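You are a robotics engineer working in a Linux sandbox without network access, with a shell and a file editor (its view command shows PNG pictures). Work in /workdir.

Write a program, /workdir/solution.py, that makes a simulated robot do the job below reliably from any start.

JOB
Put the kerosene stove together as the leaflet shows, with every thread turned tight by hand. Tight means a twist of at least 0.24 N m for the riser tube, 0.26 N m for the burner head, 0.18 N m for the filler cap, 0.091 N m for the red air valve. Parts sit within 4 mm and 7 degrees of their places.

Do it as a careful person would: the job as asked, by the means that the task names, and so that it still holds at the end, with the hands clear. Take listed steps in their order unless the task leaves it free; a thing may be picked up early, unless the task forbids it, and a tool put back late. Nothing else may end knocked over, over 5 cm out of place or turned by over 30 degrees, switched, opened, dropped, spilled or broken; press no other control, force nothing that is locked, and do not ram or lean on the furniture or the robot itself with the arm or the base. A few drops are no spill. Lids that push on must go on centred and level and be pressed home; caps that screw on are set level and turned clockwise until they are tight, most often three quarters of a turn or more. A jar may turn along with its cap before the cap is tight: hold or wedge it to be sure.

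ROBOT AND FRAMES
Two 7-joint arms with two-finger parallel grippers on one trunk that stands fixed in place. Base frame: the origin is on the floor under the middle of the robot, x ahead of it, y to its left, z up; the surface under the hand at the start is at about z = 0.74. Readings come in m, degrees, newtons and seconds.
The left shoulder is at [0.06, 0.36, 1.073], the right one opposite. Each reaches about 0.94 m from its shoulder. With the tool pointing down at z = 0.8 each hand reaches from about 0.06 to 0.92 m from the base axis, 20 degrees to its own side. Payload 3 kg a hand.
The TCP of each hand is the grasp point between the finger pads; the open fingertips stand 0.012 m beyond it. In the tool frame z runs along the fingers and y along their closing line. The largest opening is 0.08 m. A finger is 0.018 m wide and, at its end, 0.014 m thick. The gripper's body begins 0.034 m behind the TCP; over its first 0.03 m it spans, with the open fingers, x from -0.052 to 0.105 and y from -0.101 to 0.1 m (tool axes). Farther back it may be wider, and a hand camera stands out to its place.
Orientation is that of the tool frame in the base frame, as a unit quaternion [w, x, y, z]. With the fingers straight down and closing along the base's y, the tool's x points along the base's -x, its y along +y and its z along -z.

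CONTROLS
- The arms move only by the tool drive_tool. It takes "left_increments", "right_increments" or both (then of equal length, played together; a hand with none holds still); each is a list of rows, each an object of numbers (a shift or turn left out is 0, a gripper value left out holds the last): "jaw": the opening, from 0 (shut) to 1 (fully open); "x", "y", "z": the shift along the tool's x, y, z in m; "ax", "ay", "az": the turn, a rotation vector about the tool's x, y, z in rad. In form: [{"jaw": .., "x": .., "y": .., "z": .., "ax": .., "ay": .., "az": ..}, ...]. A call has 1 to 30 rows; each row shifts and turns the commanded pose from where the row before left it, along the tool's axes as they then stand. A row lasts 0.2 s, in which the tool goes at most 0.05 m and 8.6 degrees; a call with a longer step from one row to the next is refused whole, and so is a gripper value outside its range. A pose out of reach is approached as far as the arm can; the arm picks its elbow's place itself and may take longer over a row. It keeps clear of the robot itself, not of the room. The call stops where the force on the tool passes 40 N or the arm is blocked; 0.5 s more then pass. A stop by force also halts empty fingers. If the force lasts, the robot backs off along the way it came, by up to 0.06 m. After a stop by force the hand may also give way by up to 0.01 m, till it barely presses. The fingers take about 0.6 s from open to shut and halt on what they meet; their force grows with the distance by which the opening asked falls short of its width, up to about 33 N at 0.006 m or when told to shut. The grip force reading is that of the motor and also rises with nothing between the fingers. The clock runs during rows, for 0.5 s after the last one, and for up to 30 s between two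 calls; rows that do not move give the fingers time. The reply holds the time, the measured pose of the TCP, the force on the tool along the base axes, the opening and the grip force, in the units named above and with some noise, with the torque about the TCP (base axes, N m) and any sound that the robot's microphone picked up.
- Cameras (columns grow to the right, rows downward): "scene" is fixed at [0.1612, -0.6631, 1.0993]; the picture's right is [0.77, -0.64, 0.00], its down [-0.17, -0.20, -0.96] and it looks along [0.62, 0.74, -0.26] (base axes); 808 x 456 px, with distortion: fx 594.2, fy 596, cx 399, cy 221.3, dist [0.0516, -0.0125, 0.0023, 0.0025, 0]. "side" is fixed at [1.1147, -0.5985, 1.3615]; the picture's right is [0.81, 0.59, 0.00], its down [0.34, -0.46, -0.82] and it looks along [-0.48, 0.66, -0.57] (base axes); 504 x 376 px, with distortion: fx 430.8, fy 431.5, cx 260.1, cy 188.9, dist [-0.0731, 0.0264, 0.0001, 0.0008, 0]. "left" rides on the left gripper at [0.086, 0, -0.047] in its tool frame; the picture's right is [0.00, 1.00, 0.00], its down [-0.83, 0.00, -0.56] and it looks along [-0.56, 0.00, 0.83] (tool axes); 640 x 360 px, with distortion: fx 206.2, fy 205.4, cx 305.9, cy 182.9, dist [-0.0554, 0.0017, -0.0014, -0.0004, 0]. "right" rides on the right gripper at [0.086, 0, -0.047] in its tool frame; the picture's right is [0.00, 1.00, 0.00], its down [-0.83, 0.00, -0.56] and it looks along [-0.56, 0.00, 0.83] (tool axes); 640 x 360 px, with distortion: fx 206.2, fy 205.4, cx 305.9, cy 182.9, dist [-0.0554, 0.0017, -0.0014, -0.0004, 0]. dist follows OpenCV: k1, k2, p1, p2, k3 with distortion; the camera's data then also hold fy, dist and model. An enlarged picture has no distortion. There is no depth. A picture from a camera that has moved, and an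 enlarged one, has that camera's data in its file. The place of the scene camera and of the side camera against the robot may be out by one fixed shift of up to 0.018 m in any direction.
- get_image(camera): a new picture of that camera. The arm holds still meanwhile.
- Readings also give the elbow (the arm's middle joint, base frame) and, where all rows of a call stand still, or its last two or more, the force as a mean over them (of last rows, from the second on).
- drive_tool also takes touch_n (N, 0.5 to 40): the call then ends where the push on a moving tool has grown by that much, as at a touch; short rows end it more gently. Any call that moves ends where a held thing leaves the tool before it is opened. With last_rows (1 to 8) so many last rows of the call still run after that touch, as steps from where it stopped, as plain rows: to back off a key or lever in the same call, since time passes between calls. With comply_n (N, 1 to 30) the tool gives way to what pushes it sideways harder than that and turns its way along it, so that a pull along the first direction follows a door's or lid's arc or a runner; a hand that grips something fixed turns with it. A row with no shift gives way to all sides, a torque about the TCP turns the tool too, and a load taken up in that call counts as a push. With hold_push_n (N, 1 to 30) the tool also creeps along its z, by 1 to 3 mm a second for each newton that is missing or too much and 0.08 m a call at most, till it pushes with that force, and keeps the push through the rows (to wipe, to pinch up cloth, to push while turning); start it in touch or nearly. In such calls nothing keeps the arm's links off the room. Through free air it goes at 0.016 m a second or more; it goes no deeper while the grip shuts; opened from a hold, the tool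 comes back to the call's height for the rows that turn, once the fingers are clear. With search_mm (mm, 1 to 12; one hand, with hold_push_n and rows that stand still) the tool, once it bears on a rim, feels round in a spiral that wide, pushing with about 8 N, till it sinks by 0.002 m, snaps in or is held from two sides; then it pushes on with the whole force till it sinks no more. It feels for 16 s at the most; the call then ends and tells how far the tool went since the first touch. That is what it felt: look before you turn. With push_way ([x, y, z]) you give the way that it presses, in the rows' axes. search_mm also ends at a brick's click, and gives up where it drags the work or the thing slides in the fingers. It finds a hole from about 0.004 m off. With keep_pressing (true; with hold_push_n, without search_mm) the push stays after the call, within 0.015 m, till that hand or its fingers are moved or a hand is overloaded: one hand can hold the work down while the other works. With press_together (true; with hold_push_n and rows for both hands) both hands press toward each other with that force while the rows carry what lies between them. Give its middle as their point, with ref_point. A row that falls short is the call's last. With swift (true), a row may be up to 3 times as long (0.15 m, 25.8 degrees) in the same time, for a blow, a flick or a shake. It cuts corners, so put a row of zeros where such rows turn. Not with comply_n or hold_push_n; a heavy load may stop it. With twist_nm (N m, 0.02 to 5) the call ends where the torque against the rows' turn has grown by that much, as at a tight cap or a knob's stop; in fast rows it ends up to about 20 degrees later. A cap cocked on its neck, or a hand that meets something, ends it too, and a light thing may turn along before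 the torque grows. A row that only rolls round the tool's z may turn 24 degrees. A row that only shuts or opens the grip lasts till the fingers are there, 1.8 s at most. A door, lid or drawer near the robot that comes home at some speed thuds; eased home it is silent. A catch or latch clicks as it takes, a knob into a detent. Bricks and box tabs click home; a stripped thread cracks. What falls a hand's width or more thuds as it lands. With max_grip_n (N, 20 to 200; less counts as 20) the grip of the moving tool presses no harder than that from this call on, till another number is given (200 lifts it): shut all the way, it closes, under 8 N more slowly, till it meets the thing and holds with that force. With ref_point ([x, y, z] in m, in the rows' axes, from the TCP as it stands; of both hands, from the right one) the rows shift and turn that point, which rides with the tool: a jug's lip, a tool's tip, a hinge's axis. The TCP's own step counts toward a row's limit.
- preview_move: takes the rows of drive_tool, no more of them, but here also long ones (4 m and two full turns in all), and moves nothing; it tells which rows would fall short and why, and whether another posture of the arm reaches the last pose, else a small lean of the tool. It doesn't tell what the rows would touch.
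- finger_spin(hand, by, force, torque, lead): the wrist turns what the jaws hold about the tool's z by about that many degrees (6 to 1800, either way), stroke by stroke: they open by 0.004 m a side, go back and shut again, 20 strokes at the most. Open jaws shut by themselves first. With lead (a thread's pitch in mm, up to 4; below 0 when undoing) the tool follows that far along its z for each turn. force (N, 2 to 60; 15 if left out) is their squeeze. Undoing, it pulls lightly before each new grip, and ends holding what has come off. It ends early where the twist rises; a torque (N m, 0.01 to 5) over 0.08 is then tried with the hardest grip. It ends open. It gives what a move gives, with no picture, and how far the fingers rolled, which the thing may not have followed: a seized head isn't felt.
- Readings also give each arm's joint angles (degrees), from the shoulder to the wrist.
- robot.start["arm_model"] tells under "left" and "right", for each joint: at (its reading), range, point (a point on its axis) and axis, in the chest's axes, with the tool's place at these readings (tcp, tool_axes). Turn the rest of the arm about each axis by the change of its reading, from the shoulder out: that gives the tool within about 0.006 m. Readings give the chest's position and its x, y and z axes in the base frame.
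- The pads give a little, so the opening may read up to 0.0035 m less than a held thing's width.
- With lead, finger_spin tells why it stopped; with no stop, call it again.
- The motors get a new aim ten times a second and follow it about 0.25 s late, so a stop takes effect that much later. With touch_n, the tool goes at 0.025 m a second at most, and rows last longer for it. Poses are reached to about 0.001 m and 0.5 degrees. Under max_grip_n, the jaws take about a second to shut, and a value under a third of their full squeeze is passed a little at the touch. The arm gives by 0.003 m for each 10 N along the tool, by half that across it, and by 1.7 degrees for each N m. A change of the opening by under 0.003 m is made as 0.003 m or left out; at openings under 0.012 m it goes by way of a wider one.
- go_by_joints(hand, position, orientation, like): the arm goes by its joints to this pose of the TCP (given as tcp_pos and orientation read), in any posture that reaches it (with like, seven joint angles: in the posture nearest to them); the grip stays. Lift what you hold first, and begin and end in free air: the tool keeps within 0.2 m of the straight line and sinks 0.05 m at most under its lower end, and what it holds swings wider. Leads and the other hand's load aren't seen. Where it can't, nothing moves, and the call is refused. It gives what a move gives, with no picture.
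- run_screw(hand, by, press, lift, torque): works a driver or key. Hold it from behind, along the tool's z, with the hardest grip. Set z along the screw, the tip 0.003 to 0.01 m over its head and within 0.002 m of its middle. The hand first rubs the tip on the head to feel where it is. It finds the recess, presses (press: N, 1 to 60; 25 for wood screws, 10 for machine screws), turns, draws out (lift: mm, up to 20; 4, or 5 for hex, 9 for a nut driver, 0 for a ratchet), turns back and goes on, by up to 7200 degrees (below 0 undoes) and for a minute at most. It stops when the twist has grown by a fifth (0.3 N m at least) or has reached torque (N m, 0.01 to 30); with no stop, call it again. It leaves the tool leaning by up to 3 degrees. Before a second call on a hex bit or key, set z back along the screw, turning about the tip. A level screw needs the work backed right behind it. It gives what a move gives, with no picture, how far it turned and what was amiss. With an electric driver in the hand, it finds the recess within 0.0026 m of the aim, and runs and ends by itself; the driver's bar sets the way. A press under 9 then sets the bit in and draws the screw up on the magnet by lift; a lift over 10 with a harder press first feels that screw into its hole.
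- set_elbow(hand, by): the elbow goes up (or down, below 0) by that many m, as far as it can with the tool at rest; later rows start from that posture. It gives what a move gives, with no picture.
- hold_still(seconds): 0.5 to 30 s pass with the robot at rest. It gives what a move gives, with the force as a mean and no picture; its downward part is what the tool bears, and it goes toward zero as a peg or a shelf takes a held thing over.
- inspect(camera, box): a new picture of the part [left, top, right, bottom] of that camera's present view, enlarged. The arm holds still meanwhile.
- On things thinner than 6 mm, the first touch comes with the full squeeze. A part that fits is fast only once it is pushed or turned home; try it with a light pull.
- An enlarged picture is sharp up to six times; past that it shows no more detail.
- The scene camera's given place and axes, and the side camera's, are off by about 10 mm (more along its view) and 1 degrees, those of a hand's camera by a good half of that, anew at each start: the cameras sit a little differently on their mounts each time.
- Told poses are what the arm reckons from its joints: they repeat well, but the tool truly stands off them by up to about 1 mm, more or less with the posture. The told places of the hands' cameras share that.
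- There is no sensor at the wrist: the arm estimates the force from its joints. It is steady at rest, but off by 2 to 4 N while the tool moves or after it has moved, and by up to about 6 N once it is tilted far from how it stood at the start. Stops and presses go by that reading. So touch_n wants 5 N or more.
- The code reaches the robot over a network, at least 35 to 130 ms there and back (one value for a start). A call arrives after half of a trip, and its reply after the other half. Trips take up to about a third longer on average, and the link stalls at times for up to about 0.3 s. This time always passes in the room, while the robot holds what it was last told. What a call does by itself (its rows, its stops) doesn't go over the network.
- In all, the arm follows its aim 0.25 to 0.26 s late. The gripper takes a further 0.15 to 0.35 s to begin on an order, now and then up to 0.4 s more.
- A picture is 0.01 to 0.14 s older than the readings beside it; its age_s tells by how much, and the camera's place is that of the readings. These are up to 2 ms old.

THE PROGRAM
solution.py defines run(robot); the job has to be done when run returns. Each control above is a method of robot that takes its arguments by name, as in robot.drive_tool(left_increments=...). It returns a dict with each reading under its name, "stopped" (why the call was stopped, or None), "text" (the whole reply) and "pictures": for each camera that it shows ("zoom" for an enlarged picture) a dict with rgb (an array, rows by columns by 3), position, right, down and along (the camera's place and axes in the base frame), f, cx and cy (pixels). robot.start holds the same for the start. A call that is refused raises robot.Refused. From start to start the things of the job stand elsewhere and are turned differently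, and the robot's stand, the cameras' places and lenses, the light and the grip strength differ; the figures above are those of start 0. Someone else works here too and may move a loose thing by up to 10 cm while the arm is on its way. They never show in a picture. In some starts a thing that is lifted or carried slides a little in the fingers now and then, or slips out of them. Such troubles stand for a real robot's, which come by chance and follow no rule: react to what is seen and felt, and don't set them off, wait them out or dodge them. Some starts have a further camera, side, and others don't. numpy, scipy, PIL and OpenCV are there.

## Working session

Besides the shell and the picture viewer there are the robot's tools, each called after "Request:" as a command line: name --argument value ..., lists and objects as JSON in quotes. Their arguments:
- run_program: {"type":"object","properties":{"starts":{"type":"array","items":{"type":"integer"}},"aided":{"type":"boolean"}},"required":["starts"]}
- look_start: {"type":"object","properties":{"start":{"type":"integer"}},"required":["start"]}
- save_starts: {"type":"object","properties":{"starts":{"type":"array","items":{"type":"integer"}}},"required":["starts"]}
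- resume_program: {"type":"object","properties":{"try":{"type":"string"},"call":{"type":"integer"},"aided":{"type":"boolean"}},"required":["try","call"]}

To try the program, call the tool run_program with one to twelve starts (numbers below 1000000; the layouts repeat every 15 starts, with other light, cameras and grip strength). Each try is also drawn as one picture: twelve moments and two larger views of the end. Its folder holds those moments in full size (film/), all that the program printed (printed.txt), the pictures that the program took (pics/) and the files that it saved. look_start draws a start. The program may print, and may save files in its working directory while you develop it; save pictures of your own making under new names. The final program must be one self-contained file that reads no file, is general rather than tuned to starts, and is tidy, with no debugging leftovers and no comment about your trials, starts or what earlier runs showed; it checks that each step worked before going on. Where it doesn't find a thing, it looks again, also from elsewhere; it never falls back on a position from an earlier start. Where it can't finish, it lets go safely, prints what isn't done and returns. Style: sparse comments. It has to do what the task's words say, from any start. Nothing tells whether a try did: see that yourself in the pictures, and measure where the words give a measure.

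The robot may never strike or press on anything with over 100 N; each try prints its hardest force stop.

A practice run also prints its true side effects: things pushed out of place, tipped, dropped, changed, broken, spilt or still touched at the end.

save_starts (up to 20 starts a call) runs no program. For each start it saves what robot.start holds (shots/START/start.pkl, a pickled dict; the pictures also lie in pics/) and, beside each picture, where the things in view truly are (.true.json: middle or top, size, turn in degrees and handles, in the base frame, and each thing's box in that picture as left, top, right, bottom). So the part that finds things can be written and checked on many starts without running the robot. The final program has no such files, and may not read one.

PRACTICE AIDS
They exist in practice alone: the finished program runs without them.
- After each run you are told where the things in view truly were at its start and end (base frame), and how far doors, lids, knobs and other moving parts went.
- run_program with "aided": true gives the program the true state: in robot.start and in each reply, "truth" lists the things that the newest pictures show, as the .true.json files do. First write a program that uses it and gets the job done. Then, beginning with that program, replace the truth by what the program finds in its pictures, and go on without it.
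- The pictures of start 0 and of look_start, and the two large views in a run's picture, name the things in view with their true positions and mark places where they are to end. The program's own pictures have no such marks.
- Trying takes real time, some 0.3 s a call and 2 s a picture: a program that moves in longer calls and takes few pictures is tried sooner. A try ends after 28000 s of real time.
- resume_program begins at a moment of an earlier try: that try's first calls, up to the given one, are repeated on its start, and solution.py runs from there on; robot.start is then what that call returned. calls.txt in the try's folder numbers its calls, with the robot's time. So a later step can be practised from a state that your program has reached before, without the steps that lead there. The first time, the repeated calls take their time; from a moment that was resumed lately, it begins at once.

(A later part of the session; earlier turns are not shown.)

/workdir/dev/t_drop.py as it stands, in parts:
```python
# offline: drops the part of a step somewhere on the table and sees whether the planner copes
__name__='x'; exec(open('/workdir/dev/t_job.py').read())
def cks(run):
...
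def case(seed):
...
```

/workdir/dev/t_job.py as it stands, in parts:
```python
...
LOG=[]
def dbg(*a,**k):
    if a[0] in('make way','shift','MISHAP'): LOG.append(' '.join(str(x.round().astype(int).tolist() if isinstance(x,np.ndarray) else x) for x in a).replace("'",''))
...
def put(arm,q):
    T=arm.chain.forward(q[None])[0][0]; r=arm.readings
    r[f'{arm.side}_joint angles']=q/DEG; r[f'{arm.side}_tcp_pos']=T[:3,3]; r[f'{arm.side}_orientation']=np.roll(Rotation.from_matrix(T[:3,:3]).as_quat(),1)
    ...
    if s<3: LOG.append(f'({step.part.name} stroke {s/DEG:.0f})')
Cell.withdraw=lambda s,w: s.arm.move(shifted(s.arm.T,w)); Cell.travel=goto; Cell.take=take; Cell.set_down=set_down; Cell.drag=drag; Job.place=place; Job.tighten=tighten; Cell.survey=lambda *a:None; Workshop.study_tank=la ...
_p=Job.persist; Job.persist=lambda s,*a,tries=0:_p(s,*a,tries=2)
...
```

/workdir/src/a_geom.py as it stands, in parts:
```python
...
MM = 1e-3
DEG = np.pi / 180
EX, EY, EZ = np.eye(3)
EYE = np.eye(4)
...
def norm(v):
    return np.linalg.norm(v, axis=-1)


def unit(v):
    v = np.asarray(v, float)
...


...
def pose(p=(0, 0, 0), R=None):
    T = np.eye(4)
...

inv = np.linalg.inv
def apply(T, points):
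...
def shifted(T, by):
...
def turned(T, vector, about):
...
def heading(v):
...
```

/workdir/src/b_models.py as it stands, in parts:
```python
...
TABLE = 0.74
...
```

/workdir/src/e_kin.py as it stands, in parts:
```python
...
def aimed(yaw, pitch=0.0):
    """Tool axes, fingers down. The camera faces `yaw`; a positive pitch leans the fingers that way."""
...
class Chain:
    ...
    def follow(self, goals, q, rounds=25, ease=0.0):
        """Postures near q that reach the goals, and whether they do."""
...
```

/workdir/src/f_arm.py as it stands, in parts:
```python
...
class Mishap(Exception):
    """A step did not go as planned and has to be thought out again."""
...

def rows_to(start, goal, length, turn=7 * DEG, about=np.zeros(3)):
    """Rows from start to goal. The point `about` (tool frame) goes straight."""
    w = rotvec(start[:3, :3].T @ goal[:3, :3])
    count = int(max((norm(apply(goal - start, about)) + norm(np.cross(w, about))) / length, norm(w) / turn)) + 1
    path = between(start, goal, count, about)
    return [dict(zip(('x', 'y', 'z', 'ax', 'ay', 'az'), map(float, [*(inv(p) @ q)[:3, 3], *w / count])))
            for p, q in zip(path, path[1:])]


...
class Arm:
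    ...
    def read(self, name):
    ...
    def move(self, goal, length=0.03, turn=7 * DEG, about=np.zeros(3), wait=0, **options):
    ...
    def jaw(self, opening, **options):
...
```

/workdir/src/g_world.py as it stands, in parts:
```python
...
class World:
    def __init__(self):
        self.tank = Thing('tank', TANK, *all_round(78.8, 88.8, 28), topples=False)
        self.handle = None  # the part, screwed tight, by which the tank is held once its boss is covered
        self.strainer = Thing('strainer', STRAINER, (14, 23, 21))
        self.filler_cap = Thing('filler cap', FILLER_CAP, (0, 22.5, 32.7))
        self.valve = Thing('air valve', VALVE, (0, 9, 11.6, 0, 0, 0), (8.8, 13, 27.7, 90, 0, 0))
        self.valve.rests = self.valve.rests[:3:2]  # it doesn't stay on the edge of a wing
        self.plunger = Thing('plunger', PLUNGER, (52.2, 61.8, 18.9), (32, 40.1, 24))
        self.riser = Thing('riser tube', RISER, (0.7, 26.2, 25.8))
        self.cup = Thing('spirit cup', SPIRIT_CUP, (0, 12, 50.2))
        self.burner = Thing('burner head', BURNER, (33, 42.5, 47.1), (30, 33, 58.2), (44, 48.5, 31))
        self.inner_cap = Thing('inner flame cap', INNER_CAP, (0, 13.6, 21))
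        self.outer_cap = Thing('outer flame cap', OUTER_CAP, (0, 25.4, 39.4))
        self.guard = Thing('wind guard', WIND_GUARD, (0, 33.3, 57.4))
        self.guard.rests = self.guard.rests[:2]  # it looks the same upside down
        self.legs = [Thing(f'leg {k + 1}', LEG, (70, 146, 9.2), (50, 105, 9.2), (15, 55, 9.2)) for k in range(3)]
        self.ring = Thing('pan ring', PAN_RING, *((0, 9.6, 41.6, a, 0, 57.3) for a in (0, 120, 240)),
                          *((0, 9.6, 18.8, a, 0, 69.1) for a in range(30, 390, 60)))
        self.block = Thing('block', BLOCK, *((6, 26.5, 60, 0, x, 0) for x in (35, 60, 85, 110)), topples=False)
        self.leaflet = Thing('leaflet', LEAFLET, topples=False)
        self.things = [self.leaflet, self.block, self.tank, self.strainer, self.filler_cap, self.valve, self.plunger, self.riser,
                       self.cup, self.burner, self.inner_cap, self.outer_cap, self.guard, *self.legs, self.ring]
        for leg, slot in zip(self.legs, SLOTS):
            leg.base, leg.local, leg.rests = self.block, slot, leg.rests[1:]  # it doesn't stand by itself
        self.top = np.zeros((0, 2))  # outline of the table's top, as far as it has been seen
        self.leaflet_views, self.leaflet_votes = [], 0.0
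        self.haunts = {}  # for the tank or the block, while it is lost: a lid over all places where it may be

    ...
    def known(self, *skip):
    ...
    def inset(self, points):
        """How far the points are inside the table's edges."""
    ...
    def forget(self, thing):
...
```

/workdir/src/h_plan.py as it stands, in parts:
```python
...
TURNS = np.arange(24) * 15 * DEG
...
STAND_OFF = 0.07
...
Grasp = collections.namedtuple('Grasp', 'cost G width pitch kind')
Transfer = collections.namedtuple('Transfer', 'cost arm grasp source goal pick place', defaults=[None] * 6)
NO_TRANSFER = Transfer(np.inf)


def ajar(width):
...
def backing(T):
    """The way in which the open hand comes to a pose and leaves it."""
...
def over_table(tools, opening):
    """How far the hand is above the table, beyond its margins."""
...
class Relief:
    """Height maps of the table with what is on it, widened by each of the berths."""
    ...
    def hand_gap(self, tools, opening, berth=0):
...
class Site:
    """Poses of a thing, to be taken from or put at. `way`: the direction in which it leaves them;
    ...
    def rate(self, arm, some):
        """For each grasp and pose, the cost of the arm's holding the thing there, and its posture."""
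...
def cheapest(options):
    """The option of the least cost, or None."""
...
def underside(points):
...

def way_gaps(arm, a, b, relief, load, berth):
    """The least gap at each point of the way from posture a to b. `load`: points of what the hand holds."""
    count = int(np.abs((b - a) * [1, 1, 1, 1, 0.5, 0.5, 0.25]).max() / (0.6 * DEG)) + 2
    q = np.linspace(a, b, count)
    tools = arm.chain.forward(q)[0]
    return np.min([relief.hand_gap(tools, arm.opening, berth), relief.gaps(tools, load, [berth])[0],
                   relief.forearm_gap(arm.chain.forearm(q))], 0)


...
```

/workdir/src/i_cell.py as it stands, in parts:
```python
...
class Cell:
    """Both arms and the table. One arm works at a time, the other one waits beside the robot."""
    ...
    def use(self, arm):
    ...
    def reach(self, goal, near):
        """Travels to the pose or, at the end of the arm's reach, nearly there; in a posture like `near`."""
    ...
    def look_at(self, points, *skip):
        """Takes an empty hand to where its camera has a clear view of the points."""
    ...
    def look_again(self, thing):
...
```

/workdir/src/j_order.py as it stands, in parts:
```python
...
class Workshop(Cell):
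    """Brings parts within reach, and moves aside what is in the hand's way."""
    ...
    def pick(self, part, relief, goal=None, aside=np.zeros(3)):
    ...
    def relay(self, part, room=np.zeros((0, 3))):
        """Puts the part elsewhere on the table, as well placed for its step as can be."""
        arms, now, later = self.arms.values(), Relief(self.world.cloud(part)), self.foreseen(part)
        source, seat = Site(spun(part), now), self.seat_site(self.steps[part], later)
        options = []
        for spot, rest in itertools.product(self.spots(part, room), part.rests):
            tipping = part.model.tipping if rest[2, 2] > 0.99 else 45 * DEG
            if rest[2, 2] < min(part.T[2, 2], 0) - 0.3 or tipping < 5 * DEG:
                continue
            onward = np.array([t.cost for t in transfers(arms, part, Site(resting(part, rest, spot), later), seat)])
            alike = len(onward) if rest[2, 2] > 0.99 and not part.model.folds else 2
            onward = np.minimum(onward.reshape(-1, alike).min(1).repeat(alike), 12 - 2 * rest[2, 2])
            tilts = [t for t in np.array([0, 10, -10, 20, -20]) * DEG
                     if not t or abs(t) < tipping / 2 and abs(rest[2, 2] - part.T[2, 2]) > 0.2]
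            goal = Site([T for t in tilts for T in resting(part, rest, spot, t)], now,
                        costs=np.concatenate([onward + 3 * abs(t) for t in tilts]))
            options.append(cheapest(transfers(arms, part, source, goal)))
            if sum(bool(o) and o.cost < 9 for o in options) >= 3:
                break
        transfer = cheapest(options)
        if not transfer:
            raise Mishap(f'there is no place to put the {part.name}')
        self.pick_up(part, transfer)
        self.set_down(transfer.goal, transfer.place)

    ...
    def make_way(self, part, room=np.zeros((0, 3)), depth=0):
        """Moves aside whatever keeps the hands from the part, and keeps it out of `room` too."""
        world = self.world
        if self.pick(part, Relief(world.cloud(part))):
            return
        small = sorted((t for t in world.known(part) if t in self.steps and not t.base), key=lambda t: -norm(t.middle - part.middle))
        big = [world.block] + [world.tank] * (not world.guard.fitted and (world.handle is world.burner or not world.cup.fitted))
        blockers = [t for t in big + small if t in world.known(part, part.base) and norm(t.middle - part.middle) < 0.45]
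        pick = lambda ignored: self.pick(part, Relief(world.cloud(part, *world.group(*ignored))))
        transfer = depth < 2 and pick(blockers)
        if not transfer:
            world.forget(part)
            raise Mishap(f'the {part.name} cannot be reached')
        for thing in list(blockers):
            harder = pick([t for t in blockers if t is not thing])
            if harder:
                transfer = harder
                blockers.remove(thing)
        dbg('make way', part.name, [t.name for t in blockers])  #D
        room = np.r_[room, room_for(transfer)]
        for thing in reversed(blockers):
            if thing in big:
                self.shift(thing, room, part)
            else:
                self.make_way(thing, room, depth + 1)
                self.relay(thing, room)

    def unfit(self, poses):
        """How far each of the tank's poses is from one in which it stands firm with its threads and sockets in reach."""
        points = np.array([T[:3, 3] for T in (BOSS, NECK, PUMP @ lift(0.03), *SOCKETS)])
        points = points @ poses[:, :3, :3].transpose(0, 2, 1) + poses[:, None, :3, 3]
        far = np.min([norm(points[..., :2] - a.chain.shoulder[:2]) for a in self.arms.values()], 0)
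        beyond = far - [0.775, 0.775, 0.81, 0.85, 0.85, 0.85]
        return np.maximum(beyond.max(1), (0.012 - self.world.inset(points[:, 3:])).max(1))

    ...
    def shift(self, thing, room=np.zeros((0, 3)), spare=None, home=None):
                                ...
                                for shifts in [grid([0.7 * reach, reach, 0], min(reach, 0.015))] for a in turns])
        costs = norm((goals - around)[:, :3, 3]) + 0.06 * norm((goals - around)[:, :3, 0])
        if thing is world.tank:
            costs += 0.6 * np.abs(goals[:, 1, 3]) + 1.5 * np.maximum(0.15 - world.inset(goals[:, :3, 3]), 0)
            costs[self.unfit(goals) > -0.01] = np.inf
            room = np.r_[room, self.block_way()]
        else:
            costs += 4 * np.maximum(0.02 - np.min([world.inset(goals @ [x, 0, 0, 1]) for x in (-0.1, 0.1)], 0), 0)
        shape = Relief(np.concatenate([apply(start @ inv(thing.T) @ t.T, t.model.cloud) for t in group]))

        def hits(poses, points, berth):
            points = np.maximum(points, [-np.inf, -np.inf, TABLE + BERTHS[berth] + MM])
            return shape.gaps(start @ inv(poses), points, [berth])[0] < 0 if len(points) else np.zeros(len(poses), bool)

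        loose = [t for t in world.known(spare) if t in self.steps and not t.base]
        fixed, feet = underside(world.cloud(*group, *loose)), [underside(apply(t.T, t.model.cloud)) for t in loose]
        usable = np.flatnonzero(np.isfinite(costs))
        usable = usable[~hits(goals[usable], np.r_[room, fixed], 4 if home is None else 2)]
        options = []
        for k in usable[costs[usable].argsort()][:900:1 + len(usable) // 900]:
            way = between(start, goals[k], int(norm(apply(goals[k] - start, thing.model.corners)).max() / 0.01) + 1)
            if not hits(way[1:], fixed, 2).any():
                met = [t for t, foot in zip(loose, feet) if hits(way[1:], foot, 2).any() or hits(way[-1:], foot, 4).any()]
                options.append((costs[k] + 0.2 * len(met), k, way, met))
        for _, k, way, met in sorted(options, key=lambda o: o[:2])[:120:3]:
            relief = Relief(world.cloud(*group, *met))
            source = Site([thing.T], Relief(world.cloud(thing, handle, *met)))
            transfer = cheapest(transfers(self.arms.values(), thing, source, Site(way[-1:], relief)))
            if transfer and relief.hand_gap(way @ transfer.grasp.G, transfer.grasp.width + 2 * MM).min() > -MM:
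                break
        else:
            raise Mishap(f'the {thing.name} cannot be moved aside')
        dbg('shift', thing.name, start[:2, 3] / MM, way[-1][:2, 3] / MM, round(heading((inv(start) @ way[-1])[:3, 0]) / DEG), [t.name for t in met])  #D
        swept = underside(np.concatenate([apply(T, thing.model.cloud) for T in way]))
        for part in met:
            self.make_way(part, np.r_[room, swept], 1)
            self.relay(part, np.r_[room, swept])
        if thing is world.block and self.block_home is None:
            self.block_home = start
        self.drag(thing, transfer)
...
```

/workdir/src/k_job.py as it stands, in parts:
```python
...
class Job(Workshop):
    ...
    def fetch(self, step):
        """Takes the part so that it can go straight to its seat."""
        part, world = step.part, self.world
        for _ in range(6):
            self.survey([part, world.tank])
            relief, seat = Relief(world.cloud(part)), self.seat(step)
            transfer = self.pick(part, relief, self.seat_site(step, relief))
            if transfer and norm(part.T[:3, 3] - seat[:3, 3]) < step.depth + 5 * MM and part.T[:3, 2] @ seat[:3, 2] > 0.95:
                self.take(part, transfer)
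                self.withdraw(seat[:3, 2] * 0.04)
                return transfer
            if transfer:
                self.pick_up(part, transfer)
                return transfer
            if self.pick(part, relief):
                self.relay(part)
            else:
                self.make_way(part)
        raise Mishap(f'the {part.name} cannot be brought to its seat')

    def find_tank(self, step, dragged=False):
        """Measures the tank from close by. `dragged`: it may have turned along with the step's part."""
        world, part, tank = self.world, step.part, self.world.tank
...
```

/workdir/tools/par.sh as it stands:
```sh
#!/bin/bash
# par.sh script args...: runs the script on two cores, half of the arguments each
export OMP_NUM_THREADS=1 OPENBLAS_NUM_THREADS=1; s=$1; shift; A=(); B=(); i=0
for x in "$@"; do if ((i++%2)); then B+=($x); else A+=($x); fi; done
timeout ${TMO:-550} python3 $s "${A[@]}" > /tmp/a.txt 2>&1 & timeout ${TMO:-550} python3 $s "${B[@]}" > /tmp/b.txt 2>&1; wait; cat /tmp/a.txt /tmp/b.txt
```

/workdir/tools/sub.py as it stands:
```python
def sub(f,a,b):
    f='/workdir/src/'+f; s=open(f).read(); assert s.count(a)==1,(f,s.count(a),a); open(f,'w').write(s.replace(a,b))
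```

```bash
cd /workdir; cat > /tmp/e.py <<'EOF'
exec(open('tools/sub.py').read())
sub('g_world.py', "STRAINER, (14, 23, 21))", "STRAINER, (14, 23, 21), (0, 14, 14.1))")
sub('f_arm.py', '''def rows_to(''', '''class Cornered(Mishap):
    """No grasp gets a part out of where it lies."""


def rows_to(''')
sub('j_order.py', '''        if not transfer:
            raise Mishap(f'there is no place to put the {part.name}')
        self.pick_up''', '''        if not transfer:
            raise Cornered(f'there is no place to put the {part.name}')
        self.pick_up''')
sub('j_order.py', '''            world.forget(part)
            raise Mishap(f'the {part.name} cannot be reached')''', '''            raise Cornered(f'the {part.name} cannot be reached')''')
sub('j_order.py', "raise Mishap(f'the {thing.name} cannot be moved aside')", "raise Cornered(f'the {thing.name} cannot be moved aside')")
sub('j_order.py', '''        shape = Relief(np.concatenate([apply(start @ inv(thing.T) @ t.T, t.model.cloud) for t in group]))
''', '''        body = np.concatenate([apply(start @ inv(thing.T) @ t.T, t.model.cloud) for t in group])
        shape, tree = Relief(body), cKDTree(body)
''')
sub('j_order.py', '''        loose = [t for t in world.known(spare) if t in self.steps and not t.base]
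        fixed, feet = underside(world.cloud(*group, *loose)), [underside(apply(t.T, t.model.cloud)) for t in loose]
''', '''        def brushes(way):
            return spare is not None and spare not in group and scrapes(tree, start @ inv(way) @ spare.T, spare.model)

        loose = [t for t in world.known(spare) if t in self.steps and not t.base]
        fixed, feet = underside(world.cloud(*group, *loose, spare)), [underside(apply(t.T, t.model.cloud)) for t in loose]
''')
sub('j_order.py', "if not hits(way[1:], fixed, 2).any():", "if not hits(way[1:], fixed, 2).any() and not brushes(way):")
sub('h_plan.py', '''def way_gaps(''', '''def sparse(model, count=40):
    return model.cloud[::len(model.cloud) // count]


def scrapes(tree, poses, model):
    """Whether a thing that passes through the poses comes close to the tree's points, and closer than it was."""
    points = sparse(model) @ poses[:, :3, :3].transpose(0, 2, 1) + poses[:, None, :3, 3]
    gaps = tree.query(points, distance_upper_bound=9 * MM)[0].min(1)
    return gaps.min() < gaps[0] - 2 * MM


def pushed(thing, point, way, count=8):
    """The poses that a thing passes when a point of it is pushed that way over the table."""
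    poses, step = [thing.T], way / count
    for k in range(count):
        lever = (point + k * step - apply(poses[-1], thing.model.centre)) * [1, 1, 0]
        turn = np.cross(lever, step) / (0.36 * thing.model.radius ** 2 + lever @ lever)
        poses.append(shifted(turned(poses[-1], turn, point + k * step), step))
    return np.array(poses)


def way_gaps(''')
sub('h_plan.py', '''NO_TRANSFER = Transfer(np.inf)
''', '''NO_TRANSFER = Transfer(np.inf)
FIST = Grasp(0, EYE, -12 * MM, 0, None)  # shut even when ajar
''')
sub('j_order.py', '''    def unfit(self, poses):''', '''    def plan_push(self, part):
        """How shut fingers best push the part into the open; the source and the goal are the tool's poses."""
        world, model, cloud = self.world, part.model, self.world.cloud(part)
        relief, whole = Relief(cloud), Relief(world.cloud())
        tree, tall = cKDTree(cloud), cKDTree(cloud[cloud[:, 2] > TABLE + 0.05, :2])
        outline, pushes = cKDTree(apply(part.T, model.cloud)[:, :2]), []
        for point, way in itertools.product(underside(apply(part.T, sparse(model))) * [1, 1, 0], map(bearing, TURNS)):
            if outline.query((point - 0.02 * way)[:2])[0] > 0.016:
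                poses = pushed(part, point, 0.06 * way)
                end = apply(poses[-1], sparse(model))
                if world.inset(end).min() > 0.02 and not scrapes(tree, poses, model):
                    far = min(norm(end[:, :2] - a.chain.shoulder[:2]).mean() for a in self.arms.values())
                    pushes.append((2 * max(far - 0.75, 0) - np.minimum(tall.query(end[:, :2])[0], 0.13).mean(), point, way))
        hands = np.array([pose(R=aimed(a, pitch * DEG)) for a in TURNS for pitch in (0, -25, 25, -45)])
        hands = shifted(hands, (MM - part.sunk - over_table(hands, 0))[:, None] * EZ - hands[:, :3, 2] * [8 * MM, 8 * MM, 0])
        for _, point, way in sorted(pushes, key=lambda p: p[0]):
            tools = shifted(hands, point - 0.026 * way)
            for ahead, heights in ((0, whole), (0.025, relief), (0.05, relief), (0.075, relief)):
                tools = tools[heights.hand_gap(shifted(tools, ahead * way), 0) > 0] if len(tools) else tools
            options = []
            for arm in self.arms.values() if len(tools) else ():
                costs, q = Site(tools, whole, costs=1 + tools[:, 2, 2]).rate(arm, [FIST])
                T, q = tools[costs.argmin()], q[0, costs.argmin()]
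                if np.isfinite(costs.min()) and arm.chain.follow(shifted([T], 0.075 * way), q[None])[1][0]:
                    options.append(Transfer(costs.min(), arm, FIST, T, shifted(T, 0.075 * way), q))
            if options:
                return cheapest(options)
        return None

    def nudge(self, part):
        """Pushes a part that no grasp gets at away from what is near it."""
        self.look_at(apply(part.T, part.model.corners), part)
        self.look_again(part)
        push = self.plan_push(part)
        try:
            if not push:
                raise Mishap(f'the {part.name} cannot be reached')
            dbg('nudge', part.name, push.arm.side, push.source[:3, 3] / MM, push.goal[:3, 3] / MM, round(np.arccos(-push.source[2, 2]) / DEG))  #D
            arm, back = push.arm, backing(push.source)
            self.use(arm)
            arm.jaw(0)
            self.reach(shifted(push.source, back * STAND_OFF), push.pick)
            if not arm.move(push.source, 5 * MM, touch_n=7):
                arm.move(push.goal, 4 * MM, touch_n=8)
                arm.move(shifted(arm.T, 0.15 * (push.source - arm.T)[:3, 3]), 4 * MM)
            arm.move(shifted(arm.T, back * STAND_OFF), 0.01)
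        finally:
            part.dropped = True
            self.world.forget(part)

    def unfit(self, poses):''')
sub('k_job.py', '''            if self.pick(part, relief):
                self.relay(part)
            else:
                self.make_way(part)
''', '''            try:
                if self.pick(part, relief):
                    self.relay(part)
                else:
                    self.make_way(part)
            except Cornered:
                self.nudge(part)
''')
EOF
python3 /tmp/e.py; cat >> dev/t_drop.py <<'EOF'
EOF
python3 - <<'EOF'
s=open('/workdir/dev/t_job.py').read()
if 'def nudge' not in s:
    s=s.replace("Cell.withdraw=lambda", '''def nudge(self,part):
    t0=time.time(); p=self.plan_push(part)
    if not p: raise Mishap(f'no push {time.time()-t0:.0f}s')
    self.use(p.arm); p.arm.jaw(0); self.reach(shifted(p.source,backing(p.source)*STAND_OFF),p.pick)
    way=unit((p.goal-p.source)[:3,3]); tip=(p.source[:3,3]+p.source[:3,2]*8*MM)*[1,1,0]
    part.T=pushed(part,tip+.026*way,.06*way)[-1]; put(p.arm,p.pick); p.arm.move(shifted(p.goal,EZ*.07))
    LOG.append(f'nudge {p.arm.side[0]} from {(tip[:2]/MM).round()} way {heading(way)/DEG:.0f} lean {np.arccos(-p.source[2,2])/DEG:.0f} {time.time()-t0:.0f}s')
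Workshop.nudge=nudge
Cell.withdraw=lambda''')
    open('/workdir/dev/t_job.py','w').write(s)
EOF
TMO=560 tools/par.sh dev/t_drop.py 20 96 156 11 19 21 37 87 97 119 116 136 154 61 93 0 82 141 6 74 47 140
```

```text
FAIL 20 r95 leg 2 at [811. -63.] tilt 89 tank 139 3s MISHAP no push 0s
ok   156 r87 leg 2 at [ 746. -270.] tilt 89 tank 143 1s nudge r from [ 820. -192.] way -135 lean 25 0s; (leg 2 2.4/40)
FAIL 19 r94 leg 1 at [798. -45.] tilt 89 tank 172 2s nudge r from [706. -96.] way 45 lean 0 1s; MISHAP no push 1s
ok   37 r88 leg 1 at [ 790. -106.] tilt 89 tank 125 6s nudge r from [ 719. -108.] way -90 lean 25 0s; make way leg 1 [block]; shift block [824, -296] [839, -311] 0 []; relay leg 1 r6.3 to [ 0.75 -0.2 ] tilt 89; (leg 1 2.4/40)
FAIL 97 r88 leg 2 at [779. -38.] tilt 89 tank 65 1s MISHAP no push 0s
ok   116 r95 inner flame cap at [ 695. -159.] tilt 90 tank 113 6s make way inner flame cap [tank]; shift tank [673, -48] [733, 27] 0 []; relay inner flame cap r4.1 to [ 0.68 -0.19] tilt 90; (inner flame cap 2.1/50)
ok   154 r97 riser tube at [658. 178.] tilt 90 tank 97 7s make way riser tube [tank]; shift tank [706, 93] [691, -72] 0 [outer flame cap]; relay outer flame cap l1.1 to [0.64 0.34] tilt 0; (riser tube 1.7/50)
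FAIL 93 r96 air valve at [697. 121.] tilt 90 tank 88 2s make way air valve [tank]; MISHAP no push 0s
ok   82 r97 strainer at [821. 170.] tilt 180 tank 138 3s relay strainer l6.2 to [0.64 0.39] tilt 100; (strainer 1.7/50)
FAIL 6 r93 burner head at [935. -85.] tilt 180 tank 304 1s MISHAP no push 0s
FAIL 47 r98 burner head at [856. -38.] tilt 0 tank 137 0s MISHAP no push 0s
FAIL 96 r87 leg 1 at [ 715. -187.] tilt 89 tank 65 3s MISHAP no push 0s
FAIL 11 r98 leg 2 at [811. -57.] tilt 89 tank 101 1s MISHAP no push 0s
FAIL 21 r96 leg 3 at [831. -35.] tilt 89 tank 152 1s MISHAP no push 0s
FAIL 87 r90 leg 1 at [755.  34.] tilt 89 tank 95 1s MISHAP no push 0s
ok   119 r98 leg 1 at [603. -33.] tilt 89 tank 122 1s nudge l from [645. -77.] way -120 lean 45 0s; (leg 1 6.3/-90)
ok   136 r91 wind guard at [792. -32.] tilt 90 tank 119 4s make way wind guard [tank]; shift tank [676, -5] [706, 115] 0 []
ok   61 r88 air valve at [716.  43.] tilt 90 tank 40 3s make way air valve [tank]; shift tank [730, 6] [625, 216] -15 []; (air valve 1.8/-90)
ok   0 r87 strainer at [ 751. -191.] tilt 180 tank 101 12s relay strainer r10.7 to [ 0.61 -0.59] tilt 110; (strainer 2.1/-70)
ok   141 r96 strainer at [823.  95.] tilt 180 tank 142 16s make way strainer [filler cap]; relay filler cap l1.5 to [0.76 0.51] tilt 0; relay strainer l21.7 to [0.7  0.45] tilt 180; relay strainer l5.9 to [0.71 0.46] tilt 110; (strainer 1.8/50)
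FAIL 74 r89 burner head at [699. 229.] tilt 137 tank 122 1s MISHAP no push 0s
ok   140 r95 pan ring at [826. -11.] tilt 0 tank 157 2s nudge l from [819.  25.] way 135 lean 45 0s; (pan ring 4.0/-30)
```

```bash
cd /workdir; cat /tmp/d.py; cat > /tmp/p.py <<'EOF'
import sys; seeds=list(map(int,sys.argv[1:])); sys.argv=['x']
exec(open('/workdir/dev/t_drop.py').read())
import builtins; P=builtins.print
for seed in seeds:
    job,step,text=case(seed); part=step.part; self=job
    world, model, cloud = self.world, part.model, self.world.cloud(part)
    relief, whole = Relief(cloud), Relief(world.cloud())
    tree=cKDTree(cloud); outline=cKDTree(apply(part.T, model.cloud)[:, :2]); c=collections.Counter(); pushes=[]
    pts=underside(apply(part.T, sparse(model)))
    for point, way in itertools.product(pts * [1, 1, 0], map(bearing, TURNS)):
        c['all']+=1
        if outline.query((point - 0.02 * way)[:2])[0] > 0.016:
            c['outside']+=1
            poses = pushed(part, point, 0.06 * way); end = apply(poses[-1], sparse(model))
            if world.inset(end).min() > 0.02:
                c['inset']+=1
                if not scrapes(tree, poses, model): c['free']+=1; pushes.append((point,way))
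    hands = np.array([pose(R=aimed(a, pitch * DEG)) for a in TURNS for pitch in (0, -25, 25, -45)])
    hands = shifted(hands, (MM - part.sunk - over_table(hands, 0))[:, None] * EZ - hands[:, :3, 2] * [8 * MM, 8 * MM, 0])
    for point,way in pushes:
        tools = shifted(hands, point - 0.026 * way)
        for ahead, heights in ((0, whole), (0.025, relief), (0.05, relief), (0.075, relief)):
            tools = tools[heights.hand_gap(shifted(tools, ahead * way), 0) > 0] if len(tools) else tools
            c[ahead]+=len(tools)>0
        if len(tools):
            c['reach']+=any(np.isfinite(Site(tools,whole).rate(a,[FIST])[0].min()) for a in job.arms.values())
    P(text,len(pts),dict(c),round(part.sunk/MM,1))
EOF
python3 /tmp/p.py 20 97 93 6 47 96 11 21 87 74; python3 /tmp/d.py 97 6 96 11 21 87 74 19 93 47
```

```text
import sys; args=sys.argv[1:]; sys.argv=['x']
exec(open('/workdir/dev/t_drop.py').read())
ims=[]
for seed in map(int,args):
    job,step,text=case(seed); w=job.world
    im=np.full((500,260,3),255,'uint8')
    for t in w.known():
        P=apply(t.T,t.model.cloud); P=P[P[:,2].argsort()]
        for p in P: cv2.circle(im,(int((p[0]-.53)*500),int((.45-p[1])*500)),1,(0,0,255) if t is step.part else (int(max(0,200-(p[2]-TABLE)*1200)),)*3,-1)
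    cv2.line(im,(10,0),(10,500),(0,150,0)); cv2.putText(im,str(seed),(20,20),0,.6,(255,0,0),2); ims.append(im)
cv2.imwrite('/workdir/view/m1.png',np.vstack([np.hstack(ims[k:k+5]) for k in range(0,len(ims),5)]))
20 r95 leg 2 at [811. -63.] tilt 89 tank 139 31 {'all': 744, 'outside': 113, 'inset': 113, 'free': 73, 0: 59, 0.025: 51, 0.05: 49, 0.075: 49, 'reach': 1} -0.2
97 r88 leg 2 at [779. -38.] tilt 89 tank 65 30 {'all': 720, 'outside': 115, 'inset': 115, 'free': 106, 0: 22, 0.025: 12, 0.05: 6, 0.075: 5, 'reach': 0} -0.2
93 r96 air valve at [697. 121.] tilt 90 tank 88 10 {'all': 240, 'outside': 34, 'inset': 34, 'free': 24, 0: 1, 0.025: 0, 0.05: 0, 0.075: 0} -0.0
6 r93 burner head at [935. -85.] tilt 180 tank 304 28 {'all': 672, 'outside': 31, 'inset': 31, 'free': 31, 0: 28, 0.025: 28, 0.05: 28, 0.075: 20, 'reach': 0} 0.0
47 r98 burner head at [856. -38.] tilt 0 tank 137 29 {'all': 696, 'outside': 32, 'inset': 32, 'free': 16, 0: 3, 0.025: 3, 0.05: 2, 0.075: 2, 'reach': 0} 0.0
96 r87 leg 1 at [ 715. -187.] tilt 89 tank 65 31 {'all': 744, 'outside': 114, 'inset': 114, 'free': 67, 0: 13, 0.025: 11, 0.05: 10, 0.075: 9, 'reach': 0} -0.2
11 r98 leg 2 at [811. -57.] tilt 89 tank 101 31 {'all': 744, 'outside': 122, 'inset': 122, 'free': 94, 0: 60, 0.025: 59, 0.05: 59, 0.075: 58, 'reach': 2} -0.2
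21 r96 leg 3 at [831. -35.] tilt 89 tank 152 31 {'all': 744, 'outside': 137, 'inset': 137, 'free': 58, 0: 7, 0.025: 7, 0.05: 7, 0.075: 7, 'reach': 1} -0.2
87 r90 leg 1 at [755.  34.] tilt 89 tank 95 32 {'all': 768, 'outside': 119, 'inset': 119, 'free': 44, 0: 8, 0.025: 5, 0.05: 5, 0.075: 5, 'reach': 0} -0.2
74 r89 burner head at [699. 229.] tilt 137 tank 122 27 {'all': 648, 'outside': 41, 'inset': 41, 'free': 23, 0: 1, 0.025: 1, 0.05: 1, 0.075: 0} -0.0
```

View /workdir/view/m1.png

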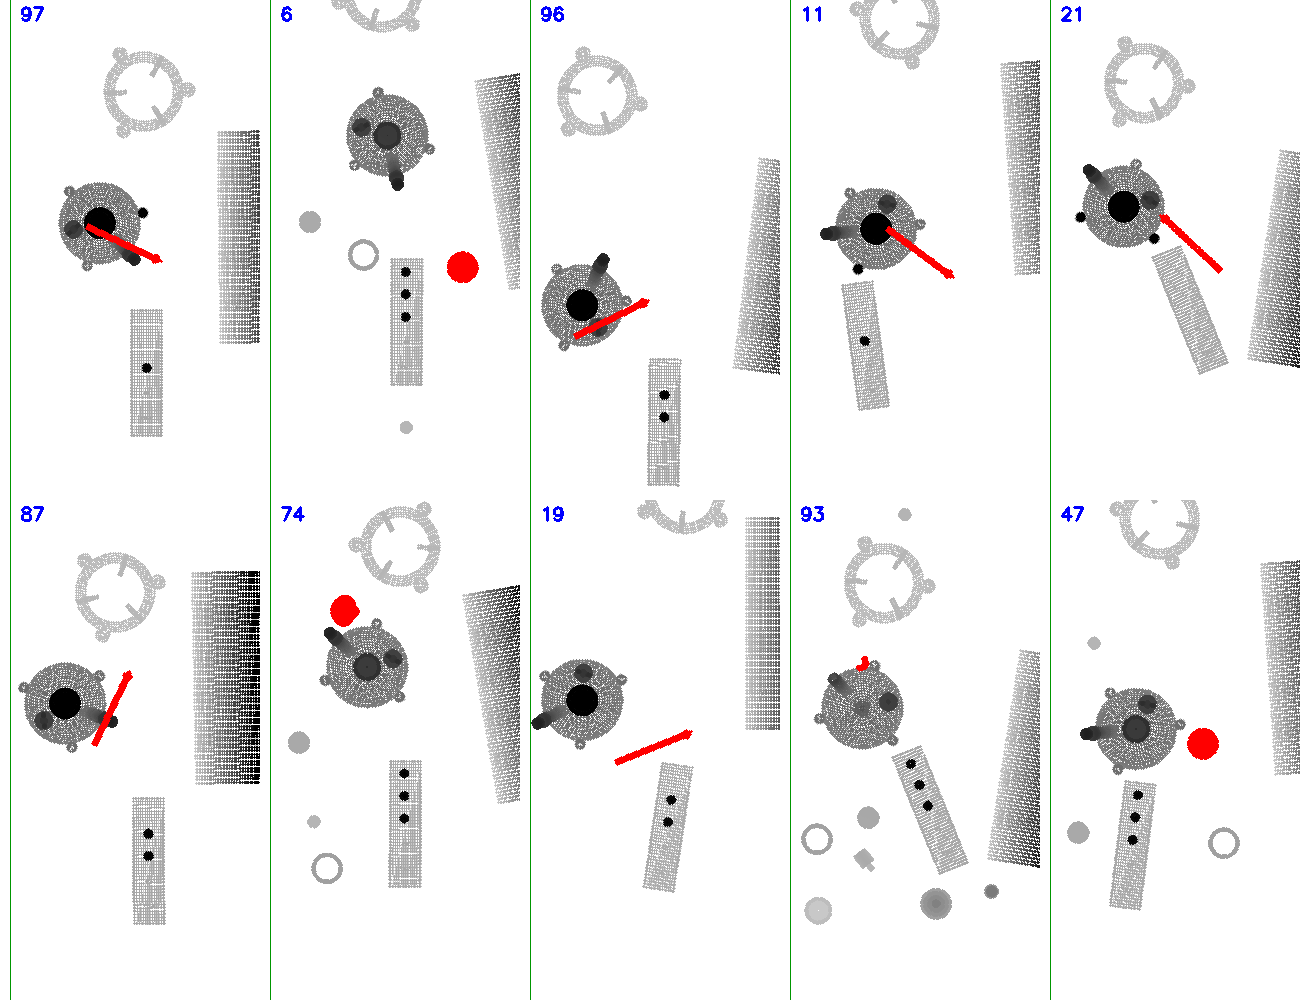

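```bash
cd /workdir; cat src/e_kin.py; sed -n 110,125p src/a_geom.py
```

```text
# ---------------------------------------------------------------- the arm's kinematics

DOWN = np.diag([-1.0, 1.0, -1.0])
EASY_POSTURE = np.array([0, 35, 0, 90, 0, 60, -45]) * DEG
POSTURE_WEIGHT = np.array([0.0, 0.0, 1.0, 0.0, 0.5, 0.0, 0.0])

# balls that fill the forearm: from the wrist toward the elbow, along the wrist's axis, toward the hand, and their radius
FOREARM = np.array([(0, -10, 0, 44), (0, 35, 0, 44), (0, 85, 0, 44), (0, 0, 44, 44), (55, 88, 0, 38), (110, 78, 0, 38),
                    (165, 50, 0, 46), (215, 10, 0, 54), (270, 0, 0, 56), (330, 0, 0, 62)]) * MM
UNDERSIDE = np.array([np.sin(a) * bearing(b) - np.cos(a) * EZ for a, n in ((0, 1), (0.7, 7), (1.4, 11))
                      for b in np.arange(n) * 2 * np.pi / n])


def aimed(yaw, pitch=0.0):
    """Tool axes, fingers down. The camera faces `yaw`; a positive pitch leans the fingers that way."""
    return rot(EZ * yaw) @ DOWN @ rot(-EY * pitch)


class Chain:
    """The joints of one arm. All methods take many postures at once."""

    def __init__(self, told, chest):
        self.zero = np.array(told['at']) * DEG
        self.points = apply(chest, told['point'])
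        self.axes = unit(told['axis']) @ chest[:3, :3].T
        self.tool = chest @ pose(told['tcp'], Rotation.from_matrix(np.array(told['tool_axes']).T).as_matrix())
        self.low, self.high = np.array(told['range']).T * DEG + np.array([[4 * DEG], [-4 * DEG]])
        self.low[[3, 5]] = np.maximum(self.low[[3, 5]], [29 * DEG, 12 * DEG])  # stay off the stretched elbow and wrist
        self.shoulder = self.points[1]

    def may_reach(self, goals):
        """A quick test by the length of the arm."""
        wrist = apply(inv(self.tool), self.points[4])
        shoulder = np.einsum('...ji,...j->...i', goals[..., :3, :3], self.shoulder - goals[..., :3, 3])
        span = np.hypot(norm(shoulder[..., :2]) - norm(wrist[:2]), shoulder[..., 2] - wrist[2])
        return span < norm(self.points[[1, 4]] - self.points[3]).sum()

    def forward(self, q):
        """Tool poses, and the points and axes of the joints."""
        R, p = np.tile(np.eye(3), (len(q), 1, 1)), np.zeros((len(q), 3))
        points, axes = [], []
        for k, (point, axis) in enumerate(zip(self.points, self.axes)):
            points.append(p + R @ point)
            axes.append(R @ axis)
            K, a = np.cross(np.eye(3), axis), (q[:, k] - self.zero[k])[:, None, None]
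            R = R @ (np.eye(3) + np.sin(a) * K + (1 - np.cos(a)) * (K @ K))
            p = points[-1] - R @ point
        T = np.tile(EYE, (len(q), 1, 1))
        T[:, :3, :3], T[:, :3, 3] = R, p
        return T @ self.tool, np.stack(points, 1), np.stack(axes, 1)

    def forearm(self, q):
        """Points on the underside of the forearm and the wrist."""
        _, points, axes = self.forward(q)
        inward = -np.sign(self.shoulder[1])  # the arms are mirror images
        frame = np.stack([axes[:, 4], inward * axes[:, 5], np.cross(axes[:, 5], axes[:, 6])], 1)
        frame[:, ::2] *= np.sign(((points[:, 3::3] - points[:, 5:6]) * frame[:, ::2]).sum(2, keepdims=True))
        centres = points[:, 5:6] + FOREARM[:, :3] @ frame
        return (centres[:, :, None] + FOREARM[:, 3, None, None] * UNDERSIDE).reshape(len(q), -1, 3)

    def follow(self, goals, q, rounds=25, ease=0.0):
        """Postures near q that reach the goals, and whether they do."""
        q = np.array(q)
        for k in range(rounds + 1):
            T, points, axes = self.forward(q)
            miss = np.c_[goals[:, :3, 3] - T[:, :3, 3], 0.3 * rotvec(goals[:, :3, :3] @ T[:, :3, :3].transpose(0, 2, 1))]
            if k == rounds or (not ease and np.abs(miss).max() < 0.05 * MM):
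                return q, norm(miss) < 0.7 * MM
            J = np.concatenate([np.cross(axes, T[:, None, :3, 3] - points), 0.3 * axes], 2)
            miss *= np.minimum(1, 0.1 / np.maximum(norm(miss), 1e-9))[:, None]
            crowded = np.maximum(self.low + 0.3 - q, 0) - np.maximum(q - self.high + 0.3, 0)
            wish = (POSTURE_WEIGHT * (EASY_POSTURE - q) + 6 * crowded) * ease * (k < rounds - 8)
            free = np.ones_like(q)
            for _ in range(2):
                Jf = J * free[..., None]
                rest = miss - np.einsum('nji,nj->ni', Jf, wish)
                push = np.linalg.solve(Jf.transpose(0, 2, 1) @ Jf + 1e-4 * np.eye(6), rest[..., None])
                step = (Jf @ push)[..., 0] + wish * free
                free = free * ~(((q <= self.low) & (step < 0)) | ((q >= self.high) & (step > 0)))
            q = np.clip(q + step * np.minimum(1, 0.35 / np.maximum(np.abs(step).max(1), 1e-9))[:, None], self.low, self.high)

    def solve(self, goals):
        """Easy postures for the goals, and whether they reach them."""
        goals = np.asarray(goals)
        q = np.tile(EASY_POSTURE, (len(goals), 1))
        wrist = goals[:, :3, 3] - 0.2 * goals[:, :3, 2] - self.shoulder
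        ahead = self.forward(q[:1])[0][0, :3, 3] - self.shoulder
        q[:, 0] += np.sign(self.axes[0, 2]) * wrap(heading(wrist.T) - heading(ahead))
        T, _, axes = self.forward(q)
        twist = Rotation.from_matrix(T[:, :3, :3].transpose(0, 2, 1) @ goals[:, :3, :3]).as_quat()
        q[:, 6] += wrap(2 * np.arctan2(twist[:, 2], twist[:, 3])) * np.sign(axes[0, 6] @ T[0, :3, 2])
        return self.follow(goals, np.clip(q, self.low, self.high), 32, 0.15)

    def strain(self, q):
        """Zero for a comfortable posture, about one at a joint's end."""
        slack = np.minimum(q - self.low, self.high - q)
        return (np.maximum(1 - slack / (22 * DEG), 0) ** 2).sum(-1)
    return (angle + period / 2) % period - period / 2


# ---------------------------------------------------------------- shapes

class Lathe:
    """Solid of revolution. The profile (r, z in mm) runs outward, up and inward again."""

    def __init__(self, paint, profile, T=EYE):
        self.paint, self.T = paint, T
        self.a = np.array(profile, float) * MM
        self.b = np.roll(self.a, -1, 0)
        step = self.b - self.a
        self.length = norm(step)
        self.n = unit(step[:, ::-1] * [1, -1])
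        self.real = self.a[:, 0] + self.b[:, 0] > 0
```

```bash
cd /workdir; cat > /tmp/e.py <<'EOF'
exec(open('tools/sub.py').read())
sub('j_order.py', "for pitch in (0, -25, 25, -45)])", "for pitch in (0, -25, 25, 45, 60)])")
sub('j_order.py', '''        outline, pushes = cKDTree(apply(part.T, model.cloud)[:, :2]), []
        for point, way in itertools.product(underside(apply(part.T, sparse(model))) * [1, 1, 0], map(bearing, TURNS)):
            if outline.query((point - 0.02 * way)[:2])[0] > 0.016:
''', '''        outline, pushes = cKDTree(apply(part.T, model.cloud) * [1, 1, 0]), []
        for point, way in itertools.product(underside(outline.data), map(bearing, TURNS)):
            if outline.query(point - 0.02 * way)[0] > 0.015:
''')
sub('j_order.py', '''                T, q = tools[costs.argmin()], q[0, costs.argmin()]
                if np.isfinite(costs.min()) and arm.chain.follow(shifted([T], 0.075 * way), q[None])[1][0]:
                    options.append(Transfer(costs.min(), arm, FIST, T, shifted(T, 0.075 * way), q))
            if options:
                return cheapest(options)
''', '''                ends = shifted(tools, 0.075 * way)
                costs = np.where(arm.chain.follow(ends, q[0], 8)[1], costs[0], np.inf)
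                options += [Transfer(*option) for option in zip(costs, [arm] * len(ends), [FIST] * len(ends), tools, ends, q[0])]
            if cheapest(options):
                return cheapest(options)
''')
EOF
python3 /tmp/e.py; TMO=560 tools/par.sh dev/t_drop.py 20 96 156 11 19 21 37 87 97 119 93 6 74 47 140
```

```text
FAIL 20 r95 leg 2 at [811. -63.] tilt 89 tank 139 6s nudge l from [848.  31.] way -75 lean 60 1s; MISHAP no push 2s
ok   156 r87 leg 2 at [ 746. -270.] tilt 89 tank 143 2s nudge r from [ 820. -192.] way -135 lean 25 0s; (leg 2 2.4/40)
ok   19 r94 leg 1 at [798. -45.] tilt 89 tank 172 7s nudge r from [722. -47.] way -90 lean 45 1s; make way leg 1 [block]; shift block [826, -205] [841, -205] 0 []; relay leg 1 r7.6 to [ 0.71 -0.5 ] tilt 89; (leg 1 2.4/40)
ok   37 r88 leg 1 at [ 790. -106.] tilt 89 tank 125 4s nudge r from [751. -97.] way -105 lean 45 0s; relay leg 1 r7.5 to [ 0.71 -0.59] tilt 89; (leg 1 2.5/40)
FAIL 97 r88 leg 2 at [779. -38.] tilt 89 tank 65 2s MISHAP no push 1s
FAIL 93 r96 air valve at [697. 121.] tilt 90 tank 88 2s make way air valve [tank]; MISHAP no push 0s
ok   74 r89 burner head at [699. 229.] tilt 137 tank 122 9s nudge l from [748. 214.] way 165 lean 60 0s; relay burner head l4.3 to [0.65 0.35] tilt 57
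ok   140 r95 pan ring at [826. -11.] tilt 0 tank 157 2s nudge l from [796.  15.] way 120 lean 45 1s; (pan ring 3.7/-30)
FAIL 96 r87 leg 1 at [ 715. -187.] tilt 89 tank 65 4s MISHAP no push 1s
FAIL 11 r98 leg 2 at [811. -57.] tilt 89 tank 101 5s nudge r from [ 890. -122.] way 135 lean 60 2s; MISHAP no push 2s
FAIL 21 r96 leg 3 at [831. -35.] tilt 89 tank 152 2s MISHAP no push 1s
ok   87 r90 leg 1 at [755.  34.] tilt 89 tank 95 2s nudge r from [701. -54.] way 30 lean 60 0s; (leg 1 5.3/60)
ok   119 r98 leg 1 at [603. -33.] tilt 89 tank 122 1s nudge l from [646. -76.] way -135 lean 45 0s; (leg 1 3.8/50)
FAIL 6 r93 burner head at [935. -85.] tilt 180 tank 304 3s MISHAP no push 2s
FAIL 47 r98 burner head at [856. -38.] tilt 0 tank 137 3s MISHAP no push 2s
```

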